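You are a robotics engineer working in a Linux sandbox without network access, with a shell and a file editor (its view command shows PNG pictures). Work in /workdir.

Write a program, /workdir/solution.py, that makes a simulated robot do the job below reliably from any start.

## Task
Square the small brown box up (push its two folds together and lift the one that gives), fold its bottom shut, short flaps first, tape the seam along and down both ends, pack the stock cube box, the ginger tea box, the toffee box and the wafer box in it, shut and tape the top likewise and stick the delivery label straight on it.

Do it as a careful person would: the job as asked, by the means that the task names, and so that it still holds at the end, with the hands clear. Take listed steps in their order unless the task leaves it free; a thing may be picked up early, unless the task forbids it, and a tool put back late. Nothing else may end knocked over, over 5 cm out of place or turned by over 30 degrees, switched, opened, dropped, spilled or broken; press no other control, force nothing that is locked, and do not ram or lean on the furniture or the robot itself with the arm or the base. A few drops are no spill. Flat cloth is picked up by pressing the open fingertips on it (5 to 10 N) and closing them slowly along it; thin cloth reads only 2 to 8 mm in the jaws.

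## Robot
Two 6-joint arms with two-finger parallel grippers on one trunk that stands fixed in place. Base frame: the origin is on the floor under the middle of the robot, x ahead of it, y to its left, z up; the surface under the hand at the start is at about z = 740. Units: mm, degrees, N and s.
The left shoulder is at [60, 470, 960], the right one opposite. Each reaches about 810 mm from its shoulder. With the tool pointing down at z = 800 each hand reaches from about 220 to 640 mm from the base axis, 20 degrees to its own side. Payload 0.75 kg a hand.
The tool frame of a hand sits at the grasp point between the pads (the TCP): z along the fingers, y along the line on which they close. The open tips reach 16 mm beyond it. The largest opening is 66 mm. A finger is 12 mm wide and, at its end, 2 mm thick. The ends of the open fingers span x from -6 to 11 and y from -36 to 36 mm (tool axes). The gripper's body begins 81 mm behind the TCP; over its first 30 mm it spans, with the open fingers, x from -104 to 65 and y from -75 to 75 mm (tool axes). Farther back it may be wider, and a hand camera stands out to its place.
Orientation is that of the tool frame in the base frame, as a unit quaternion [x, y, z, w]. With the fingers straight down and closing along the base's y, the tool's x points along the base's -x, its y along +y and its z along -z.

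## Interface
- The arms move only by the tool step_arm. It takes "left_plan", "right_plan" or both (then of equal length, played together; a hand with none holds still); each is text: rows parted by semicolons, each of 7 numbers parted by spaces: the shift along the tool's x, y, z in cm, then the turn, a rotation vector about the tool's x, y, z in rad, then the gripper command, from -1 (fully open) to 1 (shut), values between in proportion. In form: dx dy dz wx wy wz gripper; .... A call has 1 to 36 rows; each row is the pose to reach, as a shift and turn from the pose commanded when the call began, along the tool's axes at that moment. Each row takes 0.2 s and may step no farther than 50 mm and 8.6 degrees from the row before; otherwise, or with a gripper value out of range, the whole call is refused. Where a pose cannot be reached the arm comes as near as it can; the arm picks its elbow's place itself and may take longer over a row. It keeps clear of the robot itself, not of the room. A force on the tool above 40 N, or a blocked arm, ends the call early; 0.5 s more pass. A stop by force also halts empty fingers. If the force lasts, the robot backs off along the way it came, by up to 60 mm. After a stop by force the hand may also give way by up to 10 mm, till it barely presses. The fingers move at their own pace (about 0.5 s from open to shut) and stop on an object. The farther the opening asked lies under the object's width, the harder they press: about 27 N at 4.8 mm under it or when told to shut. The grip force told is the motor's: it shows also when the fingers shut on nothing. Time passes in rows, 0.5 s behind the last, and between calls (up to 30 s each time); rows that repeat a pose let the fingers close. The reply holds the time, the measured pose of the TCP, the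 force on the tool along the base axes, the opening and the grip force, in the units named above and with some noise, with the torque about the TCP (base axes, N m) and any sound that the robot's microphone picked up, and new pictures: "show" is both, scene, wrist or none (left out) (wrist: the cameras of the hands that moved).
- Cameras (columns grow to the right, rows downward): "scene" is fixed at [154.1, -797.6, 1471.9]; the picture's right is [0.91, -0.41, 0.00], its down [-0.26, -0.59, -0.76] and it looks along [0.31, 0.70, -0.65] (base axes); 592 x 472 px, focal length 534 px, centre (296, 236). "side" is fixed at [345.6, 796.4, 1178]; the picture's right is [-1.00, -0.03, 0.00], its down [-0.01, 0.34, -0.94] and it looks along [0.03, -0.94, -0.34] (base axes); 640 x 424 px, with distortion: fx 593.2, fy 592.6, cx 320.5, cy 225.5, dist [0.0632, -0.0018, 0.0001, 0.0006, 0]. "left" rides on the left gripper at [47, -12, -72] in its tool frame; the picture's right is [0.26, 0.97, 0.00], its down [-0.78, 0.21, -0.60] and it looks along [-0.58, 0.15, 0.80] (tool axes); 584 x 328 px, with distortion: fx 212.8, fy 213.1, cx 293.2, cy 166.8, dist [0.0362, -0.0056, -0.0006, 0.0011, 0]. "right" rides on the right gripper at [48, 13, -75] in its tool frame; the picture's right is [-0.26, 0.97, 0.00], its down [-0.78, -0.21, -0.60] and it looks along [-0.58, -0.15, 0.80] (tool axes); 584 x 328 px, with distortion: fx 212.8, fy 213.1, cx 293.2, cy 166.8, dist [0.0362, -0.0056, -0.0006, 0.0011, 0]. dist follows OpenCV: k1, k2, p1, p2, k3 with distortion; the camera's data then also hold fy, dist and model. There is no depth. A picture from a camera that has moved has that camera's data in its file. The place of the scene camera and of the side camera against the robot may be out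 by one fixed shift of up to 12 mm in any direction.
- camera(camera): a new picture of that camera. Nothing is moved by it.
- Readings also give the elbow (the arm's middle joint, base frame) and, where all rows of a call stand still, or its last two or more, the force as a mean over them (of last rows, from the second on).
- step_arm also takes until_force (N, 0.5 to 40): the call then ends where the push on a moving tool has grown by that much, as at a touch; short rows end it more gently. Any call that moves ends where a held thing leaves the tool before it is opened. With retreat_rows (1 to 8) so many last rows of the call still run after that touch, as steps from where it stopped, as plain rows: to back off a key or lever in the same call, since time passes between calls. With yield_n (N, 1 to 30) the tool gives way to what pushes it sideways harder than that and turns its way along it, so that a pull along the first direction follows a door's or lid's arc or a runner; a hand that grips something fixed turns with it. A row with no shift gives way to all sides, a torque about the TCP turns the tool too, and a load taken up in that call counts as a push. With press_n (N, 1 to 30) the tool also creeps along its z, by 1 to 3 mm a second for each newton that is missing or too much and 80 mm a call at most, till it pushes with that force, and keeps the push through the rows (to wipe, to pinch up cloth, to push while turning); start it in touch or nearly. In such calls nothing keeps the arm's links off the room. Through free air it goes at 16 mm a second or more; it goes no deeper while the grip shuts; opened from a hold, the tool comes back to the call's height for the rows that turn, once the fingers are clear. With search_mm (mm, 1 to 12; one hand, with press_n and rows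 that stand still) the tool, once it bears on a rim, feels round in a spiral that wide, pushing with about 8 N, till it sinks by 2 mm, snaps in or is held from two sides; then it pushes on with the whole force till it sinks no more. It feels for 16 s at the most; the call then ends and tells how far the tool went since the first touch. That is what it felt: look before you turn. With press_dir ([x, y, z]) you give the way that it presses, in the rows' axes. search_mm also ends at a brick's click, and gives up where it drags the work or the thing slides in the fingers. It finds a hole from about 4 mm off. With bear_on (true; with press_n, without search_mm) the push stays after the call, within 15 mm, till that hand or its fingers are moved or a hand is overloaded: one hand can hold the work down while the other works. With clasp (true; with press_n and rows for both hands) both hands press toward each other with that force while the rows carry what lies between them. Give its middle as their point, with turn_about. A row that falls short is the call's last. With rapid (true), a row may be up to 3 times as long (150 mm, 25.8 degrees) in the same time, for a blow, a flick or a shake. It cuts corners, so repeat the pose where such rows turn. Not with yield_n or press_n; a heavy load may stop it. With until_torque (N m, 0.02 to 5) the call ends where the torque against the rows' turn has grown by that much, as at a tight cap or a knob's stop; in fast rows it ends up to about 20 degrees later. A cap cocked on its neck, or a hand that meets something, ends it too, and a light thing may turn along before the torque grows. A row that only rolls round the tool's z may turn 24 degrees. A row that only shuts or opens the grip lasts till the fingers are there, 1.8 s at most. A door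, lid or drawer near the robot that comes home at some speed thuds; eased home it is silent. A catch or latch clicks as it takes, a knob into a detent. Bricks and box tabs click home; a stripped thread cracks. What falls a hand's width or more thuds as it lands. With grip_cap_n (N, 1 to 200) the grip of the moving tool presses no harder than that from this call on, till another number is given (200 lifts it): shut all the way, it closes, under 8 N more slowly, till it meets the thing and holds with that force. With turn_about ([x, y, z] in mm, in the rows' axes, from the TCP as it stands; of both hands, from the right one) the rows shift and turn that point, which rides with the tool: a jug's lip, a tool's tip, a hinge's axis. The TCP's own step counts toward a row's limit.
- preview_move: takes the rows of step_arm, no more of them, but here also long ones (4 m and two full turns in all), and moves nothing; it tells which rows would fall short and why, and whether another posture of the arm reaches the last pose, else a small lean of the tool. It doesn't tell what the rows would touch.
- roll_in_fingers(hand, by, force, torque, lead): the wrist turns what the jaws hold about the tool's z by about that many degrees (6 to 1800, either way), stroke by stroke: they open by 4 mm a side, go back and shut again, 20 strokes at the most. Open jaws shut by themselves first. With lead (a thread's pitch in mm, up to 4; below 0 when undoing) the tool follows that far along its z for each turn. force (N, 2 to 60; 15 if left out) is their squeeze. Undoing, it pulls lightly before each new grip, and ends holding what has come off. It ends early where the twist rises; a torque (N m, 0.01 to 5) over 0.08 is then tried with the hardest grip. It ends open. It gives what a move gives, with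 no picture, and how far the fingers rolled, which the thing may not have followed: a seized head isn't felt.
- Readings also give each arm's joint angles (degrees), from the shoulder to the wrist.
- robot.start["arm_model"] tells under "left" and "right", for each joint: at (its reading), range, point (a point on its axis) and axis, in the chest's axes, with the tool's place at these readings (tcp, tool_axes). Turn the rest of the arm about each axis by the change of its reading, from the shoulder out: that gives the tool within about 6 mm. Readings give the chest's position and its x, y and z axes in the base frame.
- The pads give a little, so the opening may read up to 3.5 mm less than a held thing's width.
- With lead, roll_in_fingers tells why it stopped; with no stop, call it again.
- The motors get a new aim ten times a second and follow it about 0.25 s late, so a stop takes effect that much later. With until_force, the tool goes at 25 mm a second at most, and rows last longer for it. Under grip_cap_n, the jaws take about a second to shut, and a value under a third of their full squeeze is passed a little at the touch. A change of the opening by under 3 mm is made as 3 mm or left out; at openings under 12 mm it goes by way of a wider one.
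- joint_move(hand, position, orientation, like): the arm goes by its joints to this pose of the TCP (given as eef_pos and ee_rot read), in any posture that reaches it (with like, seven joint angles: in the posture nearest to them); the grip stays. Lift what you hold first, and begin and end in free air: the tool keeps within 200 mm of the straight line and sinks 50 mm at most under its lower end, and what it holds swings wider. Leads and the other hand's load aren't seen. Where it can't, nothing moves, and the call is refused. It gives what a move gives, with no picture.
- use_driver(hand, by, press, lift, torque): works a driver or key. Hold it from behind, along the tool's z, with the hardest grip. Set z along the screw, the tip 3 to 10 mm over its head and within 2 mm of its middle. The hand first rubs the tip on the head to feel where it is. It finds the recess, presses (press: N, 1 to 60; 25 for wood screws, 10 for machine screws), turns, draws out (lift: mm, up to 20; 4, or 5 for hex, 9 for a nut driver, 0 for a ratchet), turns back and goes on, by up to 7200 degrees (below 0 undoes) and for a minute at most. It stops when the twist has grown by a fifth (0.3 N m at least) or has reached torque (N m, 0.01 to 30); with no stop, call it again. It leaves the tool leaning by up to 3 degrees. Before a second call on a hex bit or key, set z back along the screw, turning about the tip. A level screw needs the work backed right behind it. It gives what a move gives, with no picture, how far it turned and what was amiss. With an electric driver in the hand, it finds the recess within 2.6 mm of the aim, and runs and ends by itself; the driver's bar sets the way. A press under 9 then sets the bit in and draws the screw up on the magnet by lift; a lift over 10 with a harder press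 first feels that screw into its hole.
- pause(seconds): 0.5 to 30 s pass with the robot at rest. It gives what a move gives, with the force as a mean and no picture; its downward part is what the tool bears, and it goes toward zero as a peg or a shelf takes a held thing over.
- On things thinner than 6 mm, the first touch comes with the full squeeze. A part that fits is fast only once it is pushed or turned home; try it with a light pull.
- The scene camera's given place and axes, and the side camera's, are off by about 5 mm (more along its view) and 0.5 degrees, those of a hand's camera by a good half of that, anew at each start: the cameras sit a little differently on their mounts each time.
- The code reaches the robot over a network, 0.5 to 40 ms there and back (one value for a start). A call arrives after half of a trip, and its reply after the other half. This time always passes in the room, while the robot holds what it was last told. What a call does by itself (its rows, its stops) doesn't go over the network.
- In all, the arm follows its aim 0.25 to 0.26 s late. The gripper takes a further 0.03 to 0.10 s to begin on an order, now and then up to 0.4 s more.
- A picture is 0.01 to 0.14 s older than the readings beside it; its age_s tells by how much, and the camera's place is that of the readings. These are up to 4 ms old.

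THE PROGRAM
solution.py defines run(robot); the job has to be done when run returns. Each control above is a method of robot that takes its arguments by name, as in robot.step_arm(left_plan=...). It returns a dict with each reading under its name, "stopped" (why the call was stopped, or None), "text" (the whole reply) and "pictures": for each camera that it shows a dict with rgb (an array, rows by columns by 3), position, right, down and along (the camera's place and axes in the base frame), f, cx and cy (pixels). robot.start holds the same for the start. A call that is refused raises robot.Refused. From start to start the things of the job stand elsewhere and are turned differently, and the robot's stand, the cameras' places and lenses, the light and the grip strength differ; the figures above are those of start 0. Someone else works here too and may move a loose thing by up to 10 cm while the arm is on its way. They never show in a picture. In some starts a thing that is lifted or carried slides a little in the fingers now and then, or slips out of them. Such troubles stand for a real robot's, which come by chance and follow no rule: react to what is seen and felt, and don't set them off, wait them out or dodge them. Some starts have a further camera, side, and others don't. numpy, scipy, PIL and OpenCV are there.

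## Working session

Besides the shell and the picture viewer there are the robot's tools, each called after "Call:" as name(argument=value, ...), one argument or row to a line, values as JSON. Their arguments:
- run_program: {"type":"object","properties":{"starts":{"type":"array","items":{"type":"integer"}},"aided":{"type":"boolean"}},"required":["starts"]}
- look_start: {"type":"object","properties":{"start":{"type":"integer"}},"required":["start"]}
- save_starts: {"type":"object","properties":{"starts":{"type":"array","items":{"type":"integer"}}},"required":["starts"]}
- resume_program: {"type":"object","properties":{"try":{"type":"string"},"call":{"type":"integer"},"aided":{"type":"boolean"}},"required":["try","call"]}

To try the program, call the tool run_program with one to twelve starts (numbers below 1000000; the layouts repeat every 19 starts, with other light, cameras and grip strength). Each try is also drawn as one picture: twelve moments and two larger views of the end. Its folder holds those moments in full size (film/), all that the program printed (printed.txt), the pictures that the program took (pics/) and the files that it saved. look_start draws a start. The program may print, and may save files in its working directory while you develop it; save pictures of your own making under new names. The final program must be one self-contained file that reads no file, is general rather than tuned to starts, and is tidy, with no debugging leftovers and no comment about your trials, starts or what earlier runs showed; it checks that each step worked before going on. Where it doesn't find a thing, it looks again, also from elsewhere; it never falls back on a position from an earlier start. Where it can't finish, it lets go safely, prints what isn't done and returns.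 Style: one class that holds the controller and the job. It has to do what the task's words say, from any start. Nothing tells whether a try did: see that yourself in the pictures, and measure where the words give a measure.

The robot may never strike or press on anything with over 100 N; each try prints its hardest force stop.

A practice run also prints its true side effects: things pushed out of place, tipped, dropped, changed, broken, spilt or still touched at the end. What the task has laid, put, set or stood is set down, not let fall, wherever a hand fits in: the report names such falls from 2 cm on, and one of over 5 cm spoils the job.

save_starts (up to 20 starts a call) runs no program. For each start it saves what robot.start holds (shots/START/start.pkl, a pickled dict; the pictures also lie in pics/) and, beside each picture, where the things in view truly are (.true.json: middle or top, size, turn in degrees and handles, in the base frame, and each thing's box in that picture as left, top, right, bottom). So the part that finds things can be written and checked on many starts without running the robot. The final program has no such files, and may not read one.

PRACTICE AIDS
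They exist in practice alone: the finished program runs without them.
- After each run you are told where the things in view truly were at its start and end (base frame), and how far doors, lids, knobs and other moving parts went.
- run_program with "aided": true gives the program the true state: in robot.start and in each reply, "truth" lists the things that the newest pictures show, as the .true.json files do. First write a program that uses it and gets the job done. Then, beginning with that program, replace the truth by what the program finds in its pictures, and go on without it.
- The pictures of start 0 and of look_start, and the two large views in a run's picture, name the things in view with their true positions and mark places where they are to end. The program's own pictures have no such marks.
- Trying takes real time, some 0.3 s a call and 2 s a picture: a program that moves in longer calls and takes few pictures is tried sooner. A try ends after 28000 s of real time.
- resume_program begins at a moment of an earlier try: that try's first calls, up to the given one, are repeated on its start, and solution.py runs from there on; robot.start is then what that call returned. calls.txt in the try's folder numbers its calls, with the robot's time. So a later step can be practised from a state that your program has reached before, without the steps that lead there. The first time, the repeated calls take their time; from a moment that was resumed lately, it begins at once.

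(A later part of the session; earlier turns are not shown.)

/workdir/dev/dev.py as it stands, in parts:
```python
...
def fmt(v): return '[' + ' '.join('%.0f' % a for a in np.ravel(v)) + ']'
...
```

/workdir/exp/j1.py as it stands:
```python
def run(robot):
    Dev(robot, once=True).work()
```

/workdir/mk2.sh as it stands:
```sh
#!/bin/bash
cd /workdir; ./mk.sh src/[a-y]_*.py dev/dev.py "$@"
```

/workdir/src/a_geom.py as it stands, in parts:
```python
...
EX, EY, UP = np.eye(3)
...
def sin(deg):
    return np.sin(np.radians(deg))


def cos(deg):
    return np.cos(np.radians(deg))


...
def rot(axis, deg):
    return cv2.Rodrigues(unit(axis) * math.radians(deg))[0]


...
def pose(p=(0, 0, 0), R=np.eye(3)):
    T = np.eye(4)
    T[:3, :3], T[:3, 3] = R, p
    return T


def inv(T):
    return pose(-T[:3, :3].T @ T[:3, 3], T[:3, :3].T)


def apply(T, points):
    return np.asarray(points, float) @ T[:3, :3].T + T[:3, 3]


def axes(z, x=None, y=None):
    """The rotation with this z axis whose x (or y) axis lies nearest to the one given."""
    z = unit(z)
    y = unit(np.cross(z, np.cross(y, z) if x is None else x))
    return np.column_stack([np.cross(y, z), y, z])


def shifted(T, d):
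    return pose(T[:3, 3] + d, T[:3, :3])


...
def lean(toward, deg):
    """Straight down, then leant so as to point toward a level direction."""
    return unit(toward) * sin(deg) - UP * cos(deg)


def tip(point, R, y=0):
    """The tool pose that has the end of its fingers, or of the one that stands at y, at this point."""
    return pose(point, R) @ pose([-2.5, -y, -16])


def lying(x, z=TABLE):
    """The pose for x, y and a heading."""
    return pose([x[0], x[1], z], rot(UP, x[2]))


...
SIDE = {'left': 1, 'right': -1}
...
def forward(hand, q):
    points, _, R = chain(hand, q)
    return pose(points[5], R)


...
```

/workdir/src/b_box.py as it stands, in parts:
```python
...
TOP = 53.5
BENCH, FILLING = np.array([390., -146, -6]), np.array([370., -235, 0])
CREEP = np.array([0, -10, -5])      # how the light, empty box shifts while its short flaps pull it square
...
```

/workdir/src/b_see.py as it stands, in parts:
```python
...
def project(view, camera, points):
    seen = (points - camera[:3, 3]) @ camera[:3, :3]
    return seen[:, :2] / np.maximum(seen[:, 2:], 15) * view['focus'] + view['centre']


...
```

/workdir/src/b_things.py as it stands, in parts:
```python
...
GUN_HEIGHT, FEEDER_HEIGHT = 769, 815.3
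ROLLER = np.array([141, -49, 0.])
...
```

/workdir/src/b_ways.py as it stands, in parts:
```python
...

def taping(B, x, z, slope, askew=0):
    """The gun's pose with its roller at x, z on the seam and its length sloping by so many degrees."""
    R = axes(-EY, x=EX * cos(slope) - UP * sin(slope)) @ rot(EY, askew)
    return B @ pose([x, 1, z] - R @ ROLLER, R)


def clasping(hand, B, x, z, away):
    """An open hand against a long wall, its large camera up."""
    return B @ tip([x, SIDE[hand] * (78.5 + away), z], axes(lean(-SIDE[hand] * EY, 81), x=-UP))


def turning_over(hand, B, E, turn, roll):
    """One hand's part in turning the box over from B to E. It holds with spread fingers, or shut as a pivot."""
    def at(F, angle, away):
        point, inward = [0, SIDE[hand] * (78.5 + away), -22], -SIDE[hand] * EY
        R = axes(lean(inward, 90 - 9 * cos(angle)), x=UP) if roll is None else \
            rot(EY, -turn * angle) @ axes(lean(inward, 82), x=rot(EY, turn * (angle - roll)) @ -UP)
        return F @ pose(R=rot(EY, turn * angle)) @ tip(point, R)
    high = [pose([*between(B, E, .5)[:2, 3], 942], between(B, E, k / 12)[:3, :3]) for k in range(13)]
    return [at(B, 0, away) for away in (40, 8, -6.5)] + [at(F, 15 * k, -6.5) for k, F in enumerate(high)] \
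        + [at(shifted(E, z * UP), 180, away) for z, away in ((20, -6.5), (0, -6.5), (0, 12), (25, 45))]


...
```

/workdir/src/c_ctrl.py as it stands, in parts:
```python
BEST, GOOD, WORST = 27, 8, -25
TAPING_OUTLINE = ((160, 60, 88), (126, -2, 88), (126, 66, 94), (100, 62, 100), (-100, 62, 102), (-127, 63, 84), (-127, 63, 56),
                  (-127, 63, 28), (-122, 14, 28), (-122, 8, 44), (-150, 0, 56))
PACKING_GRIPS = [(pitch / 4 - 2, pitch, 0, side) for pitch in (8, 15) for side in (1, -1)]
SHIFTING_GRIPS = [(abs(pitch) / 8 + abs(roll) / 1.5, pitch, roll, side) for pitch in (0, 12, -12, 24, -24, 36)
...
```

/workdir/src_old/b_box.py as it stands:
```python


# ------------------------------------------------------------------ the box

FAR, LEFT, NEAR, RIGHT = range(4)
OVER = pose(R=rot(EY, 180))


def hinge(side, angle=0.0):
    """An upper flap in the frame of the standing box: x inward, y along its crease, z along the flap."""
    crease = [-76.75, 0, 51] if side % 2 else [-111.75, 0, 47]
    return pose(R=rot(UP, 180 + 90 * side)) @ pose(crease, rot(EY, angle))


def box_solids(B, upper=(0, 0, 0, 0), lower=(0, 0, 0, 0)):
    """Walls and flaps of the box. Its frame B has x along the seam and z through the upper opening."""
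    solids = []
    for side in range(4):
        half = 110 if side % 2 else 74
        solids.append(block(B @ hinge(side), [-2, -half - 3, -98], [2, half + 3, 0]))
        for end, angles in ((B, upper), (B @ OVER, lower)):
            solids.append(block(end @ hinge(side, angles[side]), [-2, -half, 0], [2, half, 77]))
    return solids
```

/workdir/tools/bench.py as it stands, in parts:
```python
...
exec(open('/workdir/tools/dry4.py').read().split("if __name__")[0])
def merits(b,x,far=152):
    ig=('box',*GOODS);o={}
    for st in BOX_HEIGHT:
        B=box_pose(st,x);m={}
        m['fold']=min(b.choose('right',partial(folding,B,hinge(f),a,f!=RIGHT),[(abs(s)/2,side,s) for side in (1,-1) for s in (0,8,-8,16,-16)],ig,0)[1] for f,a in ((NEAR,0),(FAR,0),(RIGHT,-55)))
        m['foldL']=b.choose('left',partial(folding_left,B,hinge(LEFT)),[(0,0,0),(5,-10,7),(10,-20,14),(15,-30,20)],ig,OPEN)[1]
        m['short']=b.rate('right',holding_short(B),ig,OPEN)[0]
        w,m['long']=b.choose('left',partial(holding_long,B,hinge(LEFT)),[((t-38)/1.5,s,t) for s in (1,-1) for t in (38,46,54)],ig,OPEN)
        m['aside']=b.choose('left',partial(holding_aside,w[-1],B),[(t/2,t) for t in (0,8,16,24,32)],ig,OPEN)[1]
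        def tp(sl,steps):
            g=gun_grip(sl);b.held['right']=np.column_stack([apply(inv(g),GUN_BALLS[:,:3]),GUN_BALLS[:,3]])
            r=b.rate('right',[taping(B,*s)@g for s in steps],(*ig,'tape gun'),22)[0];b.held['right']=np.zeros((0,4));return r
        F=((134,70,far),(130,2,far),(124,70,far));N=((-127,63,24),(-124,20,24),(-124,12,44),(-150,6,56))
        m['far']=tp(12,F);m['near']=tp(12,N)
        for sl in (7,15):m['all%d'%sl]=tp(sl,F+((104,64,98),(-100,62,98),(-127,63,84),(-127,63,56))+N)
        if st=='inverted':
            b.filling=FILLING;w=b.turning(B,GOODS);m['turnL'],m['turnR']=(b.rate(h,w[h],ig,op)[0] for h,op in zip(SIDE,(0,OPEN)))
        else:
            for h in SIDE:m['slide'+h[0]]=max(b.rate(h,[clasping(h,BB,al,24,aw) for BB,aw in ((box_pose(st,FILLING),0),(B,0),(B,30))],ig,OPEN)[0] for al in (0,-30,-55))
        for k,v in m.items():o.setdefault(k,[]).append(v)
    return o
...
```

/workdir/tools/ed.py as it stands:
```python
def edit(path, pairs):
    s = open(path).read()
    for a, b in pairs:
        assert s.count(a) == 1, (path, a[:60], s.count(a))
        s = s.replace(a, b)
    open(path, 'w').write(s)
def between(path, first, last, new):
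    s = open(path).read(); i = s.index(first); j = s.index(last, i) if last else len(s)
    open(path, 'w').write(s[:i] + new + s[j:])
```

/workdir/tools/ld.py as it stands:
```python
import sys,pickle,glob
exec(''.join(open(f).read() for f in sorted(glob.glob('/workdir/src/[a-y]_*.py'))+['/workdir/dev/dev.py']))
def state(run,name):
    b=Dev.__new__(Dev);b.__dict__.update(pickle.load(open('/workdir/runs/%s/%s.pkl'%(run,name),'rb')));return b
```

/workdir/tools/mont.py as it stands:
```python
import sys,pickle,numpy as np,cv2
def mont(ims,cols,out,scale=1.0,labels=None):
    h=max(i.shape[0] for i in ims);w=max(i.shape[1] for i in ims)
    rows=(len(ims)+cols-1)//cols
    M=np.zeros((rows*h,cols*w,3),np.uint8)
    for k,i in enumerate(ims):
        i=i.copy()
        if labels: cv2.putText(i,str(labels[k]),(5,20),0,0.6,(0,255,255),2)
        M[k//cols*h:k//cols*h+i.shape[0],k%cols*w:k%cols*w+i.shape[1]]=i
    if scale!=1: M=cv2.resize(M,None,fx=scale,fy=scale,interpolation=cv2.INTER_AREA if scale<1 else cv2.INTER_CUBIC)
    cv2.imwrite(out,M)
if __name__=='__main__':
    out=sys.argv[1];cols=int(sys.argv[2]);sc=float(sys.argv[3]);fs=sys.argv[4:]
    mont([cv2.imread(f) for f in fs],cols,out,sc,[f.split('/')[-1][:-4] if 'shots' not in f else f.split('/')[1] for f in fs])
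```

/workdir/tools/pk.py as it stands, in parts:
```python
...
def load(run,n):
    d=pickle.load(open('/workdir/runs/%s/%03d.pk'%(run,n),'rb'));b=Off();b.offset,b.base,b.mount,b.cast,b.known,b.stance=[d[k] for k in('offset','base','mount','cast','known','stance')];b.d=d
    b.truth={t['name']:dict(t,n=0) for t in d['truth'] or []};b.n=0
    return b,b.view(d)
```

```bash
cd /workdir && cat exp/k1.py exp/k2.py; ./lt 055_start1 128 175 | grep phi; echo; ./lt 054_start1 120 160 | grep phi; ./lt 057_start1 128 175 | grep -i "rip\|snap" | cut -c1-200
```

```text
def run(robot):
    b = Dev(robot, resume=('054_start1', 3))
    b.see('right', b.stance); b.slide(b.bench); b.shut(); b.take_gun()
    b.roll((138, -2, 88), mm=12); b.mark('gun'); b.log(b.known['inverted'], b.reading['right_grasp_force'], heading(b.true_box()[:, 0]))
    B = b.box()
    def roll(steps, yaw, mm):
        b.move({'right': [about(apply(B, [x, 0, z]), UP, yaw) @ taping(B, x, z, s) @ b.grip for x, z, s in steps]}, mm=mm, deg=3)
        b.log('    ', steps[-1], yaw, gunpose(b), np.round(b.reading['right_wrist_torque'], 2).tolist())
    for s, x, yaw in ((88, 108, 0), (88, 108, 5), (88, 108, -5), (100, 108, 0), (110, 108, 0)):
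        try:
            roll([(140, -2, s)], yaw, 8); roll([(126, -2, s), (x, -2, s)], yaw, 2); roll([(x, 24, s)], yaw, 4); roll([(135, 24, s)], yaw, 8)
        except Trouble as e: b.log(e)
    roll([(140, 85, 100), (100, 85, 102)], 0, 10)
    for k, z in enumerate((72, 68, 66, 64, 62, 60, 58)): roll([(98 - 8 * k, z, 102)], 0, 3)
def run(robot):
    b = Dev(robot, resume=('055_start1', 'gun'))
    B = b.box()
    def roll(steps, yaw, mm):
        b.heard = ''
        b.move({'right': [about(apply(B, [x, 0, z]), UP, yaw) @ taping(B, x, z, s) @ b.grip for x, z, s in steps]}, mm=mm, deg=3)
        return '%.2f %s' % (b.reading['right_wrist_torque'][1], b.heard[6:])
    for s, x, yaw, mm in ((88, 122, 0, 3), (88, 118, 0, 3), (88, 114, 0, 3), (88, 110, 0, 3), (88, 104, 0, 3), (88, 110, 0, 6), (88, 104, 0, 6), (88, 114, 6, 3), (88, 110, 6, 6), (100, 114, 0, 3), (100, 108, 0, 3), (100, 102, 0, 6), (110, 112, 0, 3), (110, 106, 0, 6), (88, 104, 0, 3)):
        a = roll([(145, -6, s)], yaw, 8); p = roll([(128, -6, s), (x, -6, s)], yaw, 3); u = roll([(x, 44, s)], yaw, mm); g = gunpose(b); o = roll([(150, 44, s)], yaw, 8)
        b.log('TRY', s, x, yaw, mm, '|', a, '| press', p, '| up', u, '| off', o, '|', g[:32])
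128 F[4 1 -4] w21.8 phi 89 t91 [133 7 -10] fk [136 -3 -10] box [3 3 0]
(140, -2, 88) 0 phi 89 t92 [133 9 -8] fk [136 -2 -8] [-0.06, 0.07, -0.06]
(108, -2, 88) 0 phi 83 t92 [126 7 -9] fk [121 -6 -8] [-0.06, -0.69, 0.06]
(108, 24, 88) 0 phi 83 t92 [127 7 15] fk [120 -5 16] [-0.11, -0.68, -0.2]
(135, 24, 88) 0 phi 88 t92 [130 10 17] fk [132 -2 18] [0.02, 0.09, -0.14]
(140, -2, 88) 5 phi 89 t92 [136 17 -9] fk [138 -2 -9] [0.05, 0.08, -0.12]
(108, -2, 88) 5 phi 83 t92 [129 13 -11] fk [122 -5 -9] [-0.07, -0.76, 0.08]
(108, 24, 88) 5 phi 83 t91 [128 13 13] fk [121 -4 15] [-0.05, -0.7, -0.15]
(135, 24, 88) 5 phi 88 t92 [130 15 18] fk [132 -2 19] [0.06, 0.07, -0.09]
(140, -2, 88) -5 phi 88 t92 [136 4 -13] fk [137 -1 -12] [-0.02, 0.12, 0.12]
(108, -2, 88) -5 phi 83 t93 [129 2 -11] fk [121 -7 -8] [-0.1, -0.73, 0.21]
(108, 24, 88) -5 phi 83 t92 [128 2 11] fk [120 -7 14] [-0.06, -0.65, 0.0]
(135, 24, 88) -5 phi 88 t93 [133 6 15] fk [133 -1 19] [0.05, 0.11, -0.13]
(140, -2, 100) 0 phi 100 t93 [137 12 -9] fk [139 -1 -7] [-0.01, 0.0, -0.09]
(108, -2, 100) 0 phi 95 t93 [126 9 -15] fk [122 -6 -10] [-0.09, -0.71, 0.17]
(108, 24, 100) 0 phi 95 t93 [125 9 9] fk [120 -5 13] [-0.07, -0.67, -0.11]
(135, 24, 100) 0 phi 100 t93 [133 11 15] fk [133 -2 19] [0.08, 0.03, -0.15]
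(140, -2, 110) 0 phi 109 t93 [138 12 -12] fk [140 -2 -9] [-0.01, -0.01, -0.12]
(108, -2, 110) 0 phi 104 t93 [127 8 -21] fk [120 -6 -13] [-0.17, -0.76, 0.18]
(108, 24, 110) 0 phi 104 t93 [127 9 4] fk [120 -5 12] [-0.08, -0.71, -0.15]
(135, 24, 110) 0 phi 109 t93 [135 10 11] fk [135 -2 18] [-0.01, -0.06, -0.06]
(100, 85, 102) 0 phi 102 t93 [98 12 71] fk [99 0 76] [-0.04, 0.05, 0.07]
(98, 72, 102) 0 phi 103 t93 [93 13 67] fk [96 1 72] [-0.06, 0.23, 0.12]
(90, 68, 102) 0 phi 103 t94 [85 13 67] fk [88 1 72] [0.02, 0.25, 0.14]
(82, 66, 102) 0 phi 103 t94 [76 13 67] fk [80 2 72] [-0.02, 0.31, 0.09]
(74, 64, 102) 0 phi 103 t94 [67 14 67] fk [72 3 71] [0.01, 0.34, 0.15]
(66, 62, 102) 0 phi 103 t93 [58 13 67] fk [63 3 70] [0.01, 0.41, 0.09]
(58, 60, 102) 0 phi 103 t93 [51 11 66] fk [55 4 71] [0.0, 0.4, 0.09]
(50, 58, 102) 0 phi 104 t92 [39 8 67] fk [46 3 70] [-0.01, 0.48, 0.12]

128 F[2 0 -4] w21.8 phi 89 t91 [133 9 -10] fk [135 -2 -9] g27 box [4 4 0]
129 F[11 1 -5] w22.1 phi 85 t92 [128 7 -10] fk [127 -5 -9] g27 box [4 4 0]
130 F[3 0 -7] w22.1 phi 85 t92 [127 8 11] fk [125 -5 13] g27 box [4 4 0]
131 F[10 1 -4] w22.1 phi 84 t93 [127 9 -10] fk [123 -5 -9] g27 box [4 4 0] < rip
132 F[4 0 -7] w22.1 phi 83 t92 [128 7 11] fk [122 -6 13] g27 box [4 4 0]
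133 F[11 1 -5] w22.4 phi 83 t93 [129 9 -12] fk [120 -5 -9] g26 box [4 4 0]
134 F[4 1 -7] w22.4 phi 83 t93 [126 10 9] fk [119 -5 12] g27 box [4 4 0]
135 F[11 2 -6] w22.6 phi 82 t93 [128 11 -12] fk [118 -5 -8] g27 box [4 4 0]
136 F[5 1 -8] w22.6 phi 82 t93 [127 11 8] fk [117 -6 12] g28 box [4 4 0]
137 F[11 0 -4] w22.6 phi 82 t94 [127 13 -13] fk [117 -6 -9] g27 box [4 4 0]
138 F[6 -1 -8] w22.6 phi 81 t93 [126 12 8] fk [115 -5 13] g27 box [3 3 0]
139 F[10 0 -4] w22.9 phi 80 t94 [129 13 -16] fk [113 -6 -9] g27 box [3 4 0]
140 F[6 0 -6] w22.9 phi 80 t94 [129 13 5] fk [113 -6 12] g27 box [3 4 0]
141 F[10 1 -4] w23.1 phi 80 t94 [127 14 -17] fk [109 -5 -8] g27 box [3 4 0]
142 F[6 0 -8] w23.1 phi 79 t94 [127 13 5] fk [109 -6 13] g27 box [3 4 0]
138 move:851 F[6 -1 -8] w22.6 red t [527 -164 1020] y4 t92 < rip
140 move:851 F[4 0 -7] w22.6 red t [528 -163 1030] y7 t92 < rip
TRY 88 104 -8 3 0.10 press -0.73 up -0.75 ripheard: rip off 0.10 phi 82 t92 [128 -1 31] fk
145 move:851 F[-8 -3 -5] w21.8 red t [604 -121 976] y163 t92 < snap
TRY 105 106 42 6 0.01 snap press -0.72 up -0.72 off 0.03 phi 99 t92 [127 48 25] fk
```

```bash
cd /workdir && awk '/^129 /,0' runs/055_start1/log.txt | grep -E "heard|^\(|F\[" | sed -E 's/move:[0-9]+ t=([0-9]+) \| R \[[-0-9 ]+\] /t\1 /; s/\| \| red.*//; s/ roller.*//' | tr '\n' ' ' | sed -E 's/ (1[0-9][0-9] t)/\n\1/g' | tail -32
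```

```text
139 t391 e[5 -4 -9] F[4 -1 -7] w22.4  > 139 heard: rip (108, 24, 88) -5 phi 83 t92
140 t392 e[-1 0 -5] F[-6 -1 -4] w21.8  (135, 24, 88) -5 phi 88 t93
141 t394 e[-0 -0 -6] F[-6 -2 -4] w21.8  > 141 heard: snap (140, -2, 100) 0 phi
100 t93
142 t398 e[6 -6 -5] F[11 0 -4] w22.4  (108, -2, 100) 0 phi 95 t93
143 t400 e[4 -4 -9] F[4 -1 -7] w22.4  (108, 24, 100) 0 phi 95 t93
144 t401 e[-1 -0 -6] F[-7 -2 -5] w21.8  (135, 24, 100) 0 phi
100 t93
145 t403 e[-0 -1 -7] F[-8 -1 -4] w21.8  (140, -2, 110) 0 phi
109 t93
146 t407 e[5 -6 -7] F[12 1 -4] w22.6  (108, -2, 110) 0 phi
104 t93
147 t409 e[4 -5 -8] F[3 -0 -8] w22.6  > 147 heard: rip (108, 24, 110) 0 phi
104 t93
148 t410 e[-0 -1 -7] F[-8 -1 -4] w22.1  (135, 24, 110) 0 phi
109 t93
149 t413 e[1 1 -9] F[8 1 -4] w21.8  (100, 85, 102) 0 phi
102 t93
150 t415 e[1 -0 -1] F[6 0 1] w21.8  (98, 72, 102) 0 phi
103 t93
151 t416 e[1 -1 3] F[8 1 0] w21.8  > 151 heard: snap, rip (90, 68, 102) 0 phi
103 t94
152 t417 e[-0 -0 5] F[7 1 2] w21.8  (82, 66, 102) 0 phi
103 t94
153 t418 e[1 -0 6] F[6 1 1] w21.8  > 153 heard: rip (74, 64, 102) 0 phi
103 t94
154 t419 e[-0 -0 7] F[6 1 3] w21.8  (66, 62, 102) 0 phi
103 t93
155 t420 e[-0 -0 9] F[7 2 4] w21.8  > 155 heard: rip (58, 60, 102) 0 phi
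103 t93
156 t421 e[-1 -1 10] F[6 1 5] w21.8  (50, 58, 102) 0 phi
104 t92 
```

```bash
cd /workdir && cat tools/full.py; python3 - <<'E'
import pickle,glob
for r in ('054_start5','055_start1'):
  for f in sorted(glob.glob('runs/%s/*.pk'%r)):
    d=pickle.load(open(f,'rb'))
    if 'gun' in d['where'] or d['cam']=='scene': print(f,d['cam'],d['where'][-40:])
E
```

```text
# full.py cols scale files.pk -> view/a.png
import sys,pickle,numpy as np,cv2,os
sys.path.insert(0,'/workdir/tools')
from mont import mont
cols,sc=int(sys.argv[1]),float(sys.argv[2]);ims=[]
for f in sys.argv[3:]:
    p=pickle.load(open(f,'rb'))['p'];im=p['rgb'][:,:,::-1]
    ims.append(cv2.resize((255*(im/255.)**.8).astype(np.uint8),None,fx=sc,fy=sc,interpolation=cv2.INTER_CUBIC))
mont(ims,cols,'/workdir/view/a.png',labels=[f.split('start')[-1].rsplit('.',1)[0] for f in sys.argv[3:]])
runs/054_start5/110.pk right seal/tape/take_gun/see/picture:1048
runs/054_start5/113.pk right seal/tape/take_gun/take/see/picture:1048
runs/054_start5/117.pk right /tape/take_gun/take/unmoved/picture:1062
runs/054_start5/124.pk right l/tape/take_gun/gun_in_hand/picture:1456
runs/054_start5/125.pk scene seal/tape:1537
runs/054_start5/356.pk right seal/tape/take_gun/see/picture:1048
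runs/054_start5/359.pk right seal/tape/take_gun/take/see/picture:1048
runs/054_start5/363.pk right /tape/take_gun/take/unmoved/picture:1062
runs/054_start5/370.pk right l/tape/take_gun/gun_in_hand/picture:1456
runs/054_start5/371.pk scene seal/tape:1537
runs/055_start1/113.pk right take_gun/see/picture:1048
runs/055_start1/116.pk right take_gun/take/see/picture:1048
runs/055_start1/120.pk right take_gun/take/unmoved/picture:1062
runs/055_start1/126.pk right take_gun/gun_in_hand/picture:1456
runs/055_start1/127.pk scene 
```

```bash
cd /workdir && python3 - <<'E'
import pickle,numpy as np,cv2,sys
exec(open('tools/ld.py').read())
outs=[]
for f in ('runs/054_start5/113.pk','runs/054_start5/359.pk','runs/055_start1/116.pk'):
    d=pickle.load(open(f,'rb'));s=d['p']
    lens=np.array([[s['f'],0,s['cx']-.5],[0,s['fy'],s['cy']-.5],[0,0,1]]);rgb=cv2.undistort(s['rgb'],lens,np.array(s['dist'],float))
    cam=shifted(forward('right',d['q']['right']+d['offset']['right']),d['base']['right'])@d['mount']['right']
    G=lying(d['known']['tape gun'],GUN_HEIGHT);print(fmt(apply(inv(G),cam[:3,3])))
    row=[]
    for z in (-26,25):
        X,Y=np.meshgrid(np.arange(40,190,.4),np.arange(30,-90,-.4))
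        P=apply(G,np.stack([X,Y,X*0+z],-1).reshape(-1,3));px=project(dict(focus=np.diag(lens)[:2],centre=lens[:2,2]),cam,P).reshape(*X.shape,2).astype(np.float32)
        im=cv2.remap(rgb,px[...,0],px[...,1],cv2.INTER_CUBIC)[:,:,::-1].copy()
        im=(255*(im/255.)**.7).astype(np.uint8)
        cv2.circle(im,(int((141-40)/.4),int((30+49)/.4)),2,(0,255,0),-1);row.append(im)
    outs.append(np.vstack(row))
cv2.imwrite('view/a.png',np.hstack(outs))
E
```

```text
[-9 -32 192]
[-14 -33 195]
[-15 -28 188]
```

View /workdir/view/a.png

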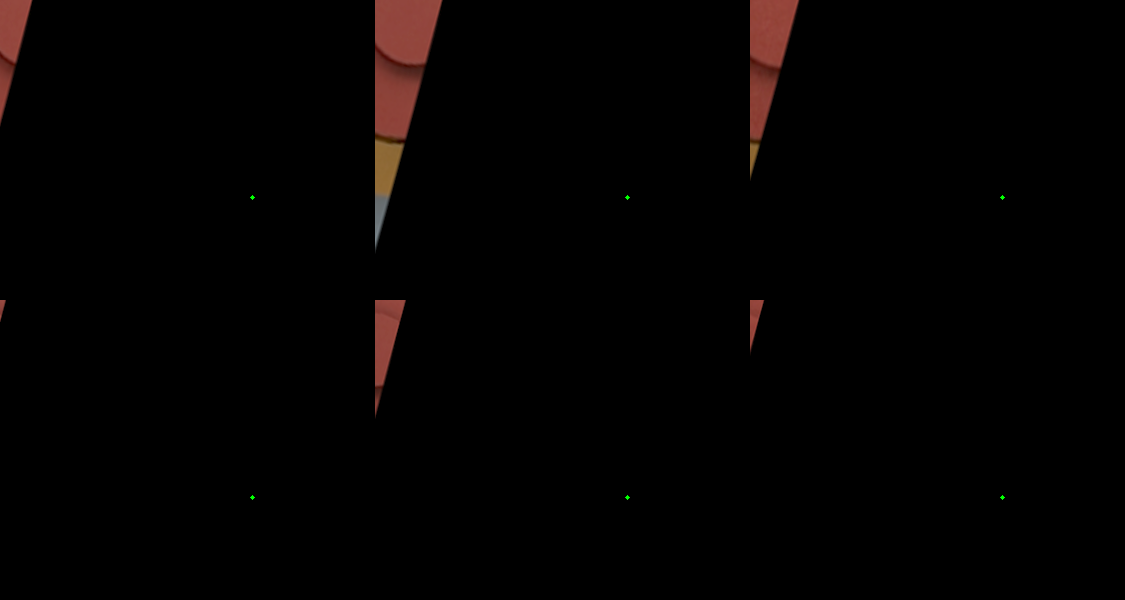

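```bash
cd /workdir && cat > /tmp/nose.py <<'E'
import pickle,numpy as np,cv2,sys,glob
exec(open('tools/ld.py').read())
C=[]
for f in glob.glob('runs/05[2-8]*/*.pk'):
    d=pickle.load(open(f,'rb'));s=d['p']
    if d['cam']!='right' or 'tape gun' not in d['known'] or 'gun_in' in d['where']:continue
    cam=shifted(forward('right',d['q']['right']+d['offset']['right']),d['base']['right'])@d['mount']['right']
    t=[t for t in d['truth'] or [] if t['name']=='red tape gun']
    if not t:continue
    G=lying(np.r_[t[0]['centre'][:2],t[0]['yaw']],GUN_HEIGHT)
    v=dict(focus=np.array([s['f'],s['fy']]),centre=np.array([s['cx']-.5,s['cy']-.5]))
    px=project(v,cam,apply(G,[[165,-65,0],[165,0,20],[70,-65,0]]))
    if (px>10).all() and (px<[570,318]).all():
        c=apply(inv(G),cam[:3,3]);C.append((np.linalg.norm(c-ROLLER)**2/c[2],f,d,cam,G,v,c))
C.sort(key=lambda c:c[0]);outs=[]
for _,f,d,cam,G,v,c in C[:6]:
    s=d['p'];print(f,fmt(c));lens=np.array([[s['f'],0,s['cx']-.5],[0,s['fy'],s['cy']-.5],[0,0,1]]);rgb=cv2.undistort(s['rgb'],lens,np.array(s['dist'],float))
    X,Y=np.meshgrid(np.arange(30,190,.4),np.arange(30,-90,-.4))
    P=apply(G,np.stack([X,Y,X*0-26],-1).reshape(-1,3));px=project(v,cam,P).reshape(*X.shape,2).astype(np.float32)
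    im=cv2.remap(rgb,px[...,0],px[...,1],cv2.INTER_CUBIC)[:,:,::-1].copy();im=(255*(im/255.)**.7).astype(np.uint8)
    cv2.circle(im,(int((141-30)/.4),int((30+49)/.4)),2,(0,255,0),-1);outs.append(im)
cv2.imwrite('view/a.png',np.vstack([np.hstack(outs[:3]),np.hstack(outs[3:])]))
E
python3 /tmp/nose.py
```

```text
runs/052_start5/111.pk [-40 74 280]
runs/054_start5/110.pk [-79 11 285]
runs/053_start5/112.pk [-82 12 287]
runs/054_start5/048.pk [-6 263 400]
runs/053_start5/048.pk [-7 264 400]
runs/053_start12/052.pk [-61 136 133]
```

View /workdir/view/a.png

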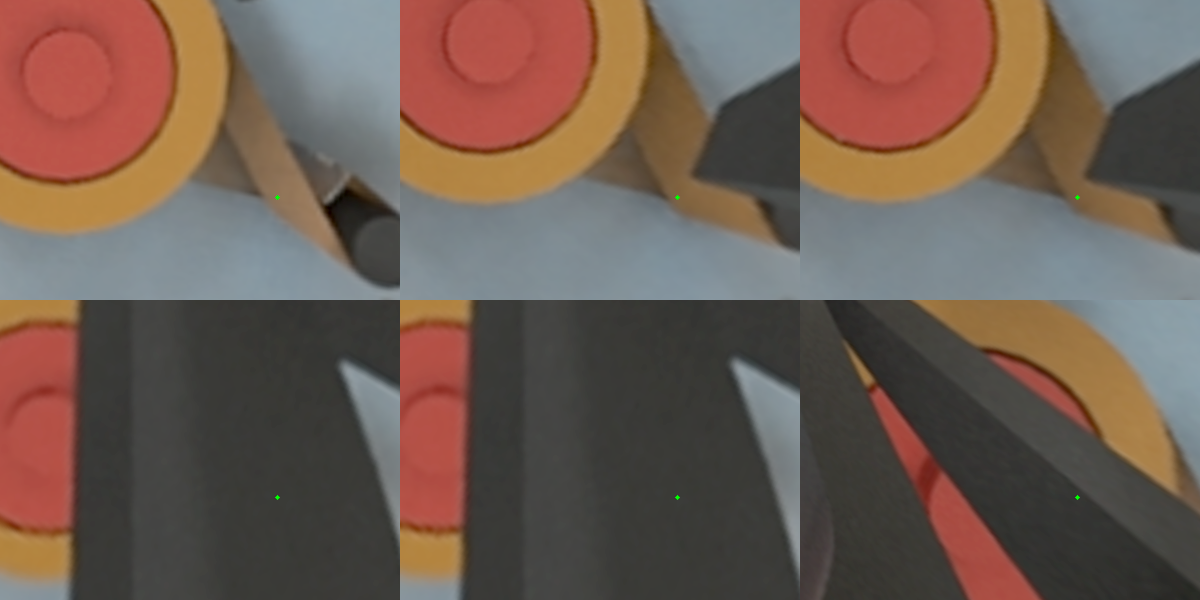

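```bash
cd /workdir && for d in runs/*; do g=$(cat $d/log.txt $d/printed.txt 2>/dev/null | grep -oE " g[0-9]+" | tr -d ' g' | sort -n | tail -1); [ -n "$g" ] && echo "${d#runs/*_} $g"; done | sort | uniq | tr '\n' ';'; python3 - <<'E'
import pickle
d=pickle.load(open('/workdir/shots/3/start.pkl','rb'));print([k for k in d]);print(d['text'][:300])
E
python3 - <<'E'
import pickle,numpy as np
L=pickle.load(open('/workdir/tools/layouts.pkl','rb'))
for s in range(19):print(s,*[n[:4]+str(np.round(L[s][n][:3]).astype(int).tolist()).replace(' ','') for n in ('flat','tape gun','leaflet','feeder') if n in L[s]])
E
```

```text
start0 28;start1 0;start1 27;start1 28;start5 34;['stopped', 'text', 'clock', 'left_eef_pos', 'left_ee_rot', 'left_contact_force', 'left_wrist_torque', 'left_width', 'left_grasp_force', 'left_joint angles', 'left_elbow', 'right_eef_pos', 'right_ee_rot', 'right_contact_force', 'right_wrist_torque', 'right_width', 'right_grasp_force', 'right_joint angles', 'right_elbow', 'chest position', 'chest axes', 'pictures', 'arm_model']
clock: 0.0
left_eef_pos: [268.7, 110.1, 1066.8]
left_ee_rot: [0.001, 1.0, 0.006, -0.004]
left_contact_force: [-0.1, -1.0, 0.7]
left_wrist_torque: [0.05, 0.0, 0.0]
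left_width: 66.0
left_grasp_force: 0.1
left_joint angles: [59.9, 11.9, 0.0, 73.3, 0.0, 95.7, 59.8]
left_elbow: [120.0, 365.9, 1241.1]
rig
0 flat[492,-275,-52] tape[491,-566,17] leaf[763,-263,-18] feed[559,233,30]
1 flat[400,-196,-64] tape[440,-515,27] leaf[692,-176,14] feed[573,167,12]
2 flat[358,-272,-112] tape[401,-591,5] leaf[656,-380,-14] feed[572,94,6]
3 flat[347,-191,-97] tape[400,-500,5] leaf[689,-216,9] feed[520,202,14]
4 flat[404,-230,-88] tape[417,-492,0] leaf[620,-170,-6] feed[546,127,19]
5 flat[342,-228,-75] tape[346,-566,0] leaf[701,-262,-22] feed[526,86,18]
6 flat[325,-264,-115] tape[394,-576,27] leaf[638,-202,-6] feed[493,44,17]
7 flat[332,-227,-80] tape[540,-480,20] leaf[736,-258,-9] feed[598,136,-23]
8 flat[435,-222,-74] tape[431,-514,-1] leaf[627,-269,6] feed[540,58,35]
9 flat[412,-179,-84] tape[566,-408,18] leaf[779,-229,-2] feed[610,132,-21]
10 flat[396,-225,-73] tape[423,-497,3] leaf[655,-187,0] feed[570,118,27]
11 flat[377,-166,-107] tape[344,-484,2] leaf[662,-268,6] feed[482,155,29]
12 flat[380,-236,-86] tape[412,-530,27] leaf[676,-188,-7] feed[543,120,25]
13 flat[393,-308,-106] tape[417,-690,20] leaf[703,-452,16] feed[596,19,-1]
14 flat[390,-150,-90] tape[414,-486,10] leaf[738,-172,0] feed[545,180,0]
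15 flat[288,-264,-76] tape[414,-553,21] leaf[645,-345,8] feed[529,-11,4]
16 flat[397,-246,-81] tape[417,-566,5] leaf[773,-264,12] feed[642,94,1]
17 flat[419,-205,-124] tape[491,-488,25] leaf[710,-138,-1] feed[566,138,-17]
18 flat[396,-244,-91] tape[457,-564,31] leaf[711,-304,18] feed[614,124,-24]
```

```bash
cd /workdir && ./lg 054_start5 137 142 | sed -E 's/^([0-9]+) [a-z_\/:0-9]+/\1/'| cut -c1-150; ./lg 054_start0 425 450 | grep -E "phi (2|3|5|6)|heard" | sed -E 's/^([0-9]+) [a-z_\/:0-9]+/\1/'| cut -c1-150 | tail -14
```

```text
137 | R [150 -122 1106] e[1 1 -4] F[2 4 -4] w21.8 | phi 59 t95 roller [-135 0 58] fk [-130 0 59] g33 box [-1 -5 0]
138 | R [77 -99 1045] e[0 0 -3] F[2 -3 -4] w21.8 | phi 31 t90 roller [-133 -3 51] fk [-130 0 55] g33 box [-1 -5 0]
139 | R [87 -99 1039] e[-3 1 -3] F[-6 4 -5] w21.8 | phi 33 t91 roller [-128 -3 40] fk [-123 2 46] g33 box [0 -5 0]
> 139 heard: rip
140 | R [88 -99 1020] e[-2 1 -2] F[-5 1 -1] w21.8 | phi 33 t91 roller [-127 -5 21] fk [-122 2 28] g33 box [0 -5 0]
> 140 heard: rip
141 | R [88 -99 1002] e[-4 1 -1] F[-5 1 -1] w21.8 | phi 33 t91 roller [-127 -5 3] fk [-121 3 10] g33 box [0 -5 0]
> 141 heard: rip
142 | R [158 -122 1050] e[-4 2 0] F[-5 1 -3] w21.8 | phi 61 t95 roller [-136 -5 -1] fk [-126 4 2] g33 box [0 -6 0]
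> 142 heard: snap
> 437 heard: rip
> 438 heard: snap, rip
> 439 heard: rip
> 440 heard: rip, rip
> 442 heard: rip, rip, rip, rip
443 | R [168 -129 1015] e[2 0 -3] F[0 0 -1] w21.9 | phi 53 t94 roller [-131 5 54] fk [-127 0 59] g27 box [3 4 0]
444 | R [113 -105 966] e[1 -1 -4] F[0 -3 -2] w21.9 | phi 31 t90 roller [-130 3 50] fk [-128 -1 56] g27 box [3 4 0]
445 | R [123 -105 961] e[-2 1 -1] F[-4 3 -7] w22.2 | phi 33 t91 roller [-125 7 39] fk [-120 3 50] g28 box [3 4 0]
446 | R [123 -105 940] e[-2 1 -3] F[-3 1 -1] w22.2 | phi 33 t90 roller [-124 5 18] fk [-119 1 29] g27 box [3 4 0]
447 | R [125 -105 959] e[-2 1 -3] F[-4 3 -8] w22.3 | phi 34 t91 roller [-125 7 36] fk [-118 3 48] g27 box [3 4 0]
448 | R [126 -104 941] e[-2 2 -3] F[-4 1 0] w22.5 | phi 34 t91 roller [-126 6 14] fk [-117 4 29] g27 box [3 4 0]
449 | R [128 -105 959] e[-3 2 -3] F[-5 4 -8] w22.6 | phi 34 t91 roller [-124 6 33] fk [-116 4 47] g27 box [3 4 0]
450 | R [128 -105 940] e[-2 2 -3] F[-5 1 -1] w22.6 | phi 35 t91 roller [-124 5 14] fk [-115 4 28] g28 box [3 4 0]
```

```bash
cd /workdir
python3 - <<'E'
exec(open('tools/ed.py').read())
edit('src/b_ways.py',[('''def taping(B, x, z, slope, askew=0):
    """The gun's pose with its roller at x, z on the seam and its length sloping by so many degrees."""
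    R = axes(-EY, x=EX * cos(slope) - UP * sin(slope)) @ rot(EY, askew)''','''def taping(B, x, z, slope, askew=0, heel=0):
    """The gun's pose with its roller at x, z on the seam and its length sloping by so many degrees."""
    R = rot(EX, -heel) @ axes(-EY, x=EX * cos(slope) - UP * sin(slope)) @ rot(EY, askew)''')])
edit('tools/bench.py',[('def merits(b,x,far=152):','def merits(b,x,far=142):\n    FILLING=x[3:];x=x[:3]'),
('N=((-127,63,24),(-124,20,24),(-124,12,44),(-150,6,56))','N=((-127,63,14,0,4),(-124,20,18,0,10),(-124,12,44),(-150,6,56))'),
('(-127,63,84),(-127,63,56))+N','(-127,63,84),(-127,63,56),(-127,63,34))+N')])
E
./mk2.sh exp/j1.py; python3 tools/bench.py '[9]' '[(360,-135,a,370,-235,f) for a in (-22,-28) for f in (0,-12,-24)]+[(345,-135,-24,370,-235,0),(345,-110,-28,370,-235,0),(375,-150,-32,385,-225,-20)]'; python3 tools/bench.py '[2,4,6,8,11,15]' '[(355,-135,-24,370,-235,0)]'
```

```text
9 (360, -135, -22, 370, -235, 0) all7[25 13] all15[17 13] turnL[12] turnR[13]
9 (360, -135, -22, 370, -235, -12) all7[25 13] all15[17 13] turnL[-99] turnR[-99] slidel[16]
9 (360, -135, -22, 370, -235, -24) all7[25 13] all15[17 13] turnL[-99] turnR[-99] slidel[-99]
9 (360, -135, -28, 370, -235, 0) fold[18 22] all7[25 17] all15[17 20] turnL[-99] turnR[-99] slider[9]
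9 (360, -135, -28, 370, -235, -12) fold[18 22] all7[25 17] all15[17 20] turnL[-99] turnR[-99] slidel[16] slider[9]
9 (360, -135, -28, 370, -235, -24) fold[18 22] all7[25 17] all15[17 20] turnL[-99] turnR[-99] slidel[-99] slider[9]
9 (345, -135, -24, 370, -235, 0) near[26 -23] all7[25 -23] all15[-99 -24] turnL[12] turnR[11] slider[16]
9 (345, -110, -28, 370, -235, 0) fold[13 20] near[26 2] all7[25 1] all15[18 1] turnL[5] turnR[-15] slider[-49]
9 (375, -150, -32, 385, -225, -20) fold[17 22] all7[25 17] all15[17 20] turnL[-99] turnR[-99] slidel[-99] slider[-5]
2 (355, -135, -24, 370, -235, 0) near[26 16] all7[25 15] all15[-99 13] turnL[12] turnR[13]
4 (355, -135, -24, 370, -235, 0) far[26 -72] near[26 16] all7[25 -72] all15[-99 -73] turnL[12] turnR[9]
6 (355, -135, -24, 370, -235, 0) far[25 15] near[26 16] all7[25 15] all15[-99 13] turnL[-99] turnR[13] slidel[-47]
8 (355, -135, -24, 370, -235, 0) far[25 13] near[26 16] all7[25 14] all15[-99 12] turnL[-53] turnR[12] slidel[17]
11 (355, -135, -24, 370, -235, 0) near[26 16] all7[25 15] all15[-99 13] turnL[3] turnR[-99] slidel[10] slider[-38]
15 (355, -135, -24, 370, -235, 0) near[25 16] all7[25 15] all15[-99 13] turnL[-25] turnR[13]
```

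```bash
cd /workdir && python3 - <<'E'
exec(open('tools/ed.py').read())
edit('src/b_box.py',[("np.array([390., -146, -6])","np.array([365., -135, -22])")])
edit('src/b_ways.py',[("between(B, E, k / 12)[:3, :3]) for k in range(13)]","between(B, E, .6 + k / 30)[:3, :3]) for k in range(13)]"),
('''def clasping(hand, B, x, z, away):
    """An open hand against a long wall, its large camera up."""
    return B @ tip([x, SIDE[hand] * (78.5 + away), z], axes(lean(-SIDE[hand] * EY, 81), x=-UP))
''','''def taping_steps(stance, slant):
    """The roller's steps: to the far end, up it, over the edge, along the seam, round, down the near end, cutting, off.

    The jaws bear little twist, so on each end the gun points at the wall as nearly as table and stand allow.
    """
    askew = max(0, slant - 12)
    first, last = ((16, 0, 0), (16, 0, 0)) if stance == 'inverted' else ((14, 0, 4), (18, 0, 10))
    return [[(150, 70, 142), (140, 16, 142)], [(131, 16, 142), (110, 16, 142), (110, 56, 142)],
            [(112, 86, 136), (105, 76, 112), (101, 58, 102), (54, 58, 102)], [(-90, 58, 102)],
            [(-108, 61, 98), (-127, 65, 84, askew / 2), *[(-127, 65, a, askew) for a in (70, 56, 42)], (-127, 65, 28), (-128, 62, *first)],
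            [(-129, 58, *first), (-109, 58, *first), (-109, 22, *last)], [(-113, 14, 44, askew / 2), (-114, 5, 56, askew)],
            [(-150, 5, 56, askew), (-160, 45, 56, askew)]]


def clasping(hand, B, E, z, along):
    """An open hand lies against a long wall, its large camera up, and goes with the box from B to E."""
    return [F @ tip([along, SIDE[hand] * (78.5 + away), z], axes(lean(-SIDE[hand] * EY, 81), x=-UP))
            for F, away in ((B, 45), (B, 10), (B, -2), (pose(E[:3, 3], between(B, E, .5)[:3, :3]), -2), (E, -2), (E, 15))]
''')])
between('src/c_ctrl.py','TAPING_OUTLINE =','PACKING_GRIPS =','')
E
cat tools/ed.py; head -5 src/c_ctrl.py
```

```text
def edit(path, pairs):
    s = open(path).read()
    for a, b in pairs:
        assert s.count(a) == 1, (path, a[:60], s.count(a))
        s = s.replace(a, b)
    open(path, 'w').write(s)
def between(path, first, last, new):
    s = open(path).read(); i = s.index(first); j = s.index(last, i) if last else len(s)
    open(path, 'w').write(s[:i] + new + s[j:])

BEST, GOOD, WORST = 27, 8, -25
PACKING_GRIPS = [(pitch / 4 - 2, pitch, 0, side) for pitch in (8, 15) for side in (1, -1)]
SHIFTING_GRIPS = [(abs(pitch) / 8 + abs(roll) / 1.5, pitch, roll, side) for pitch in (0, 12, -12, 24, -24, 36)
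                  for roll in (0, 9, -9, 17, -17, 23, -23, 28, -28) for side in (1, -1)]
```

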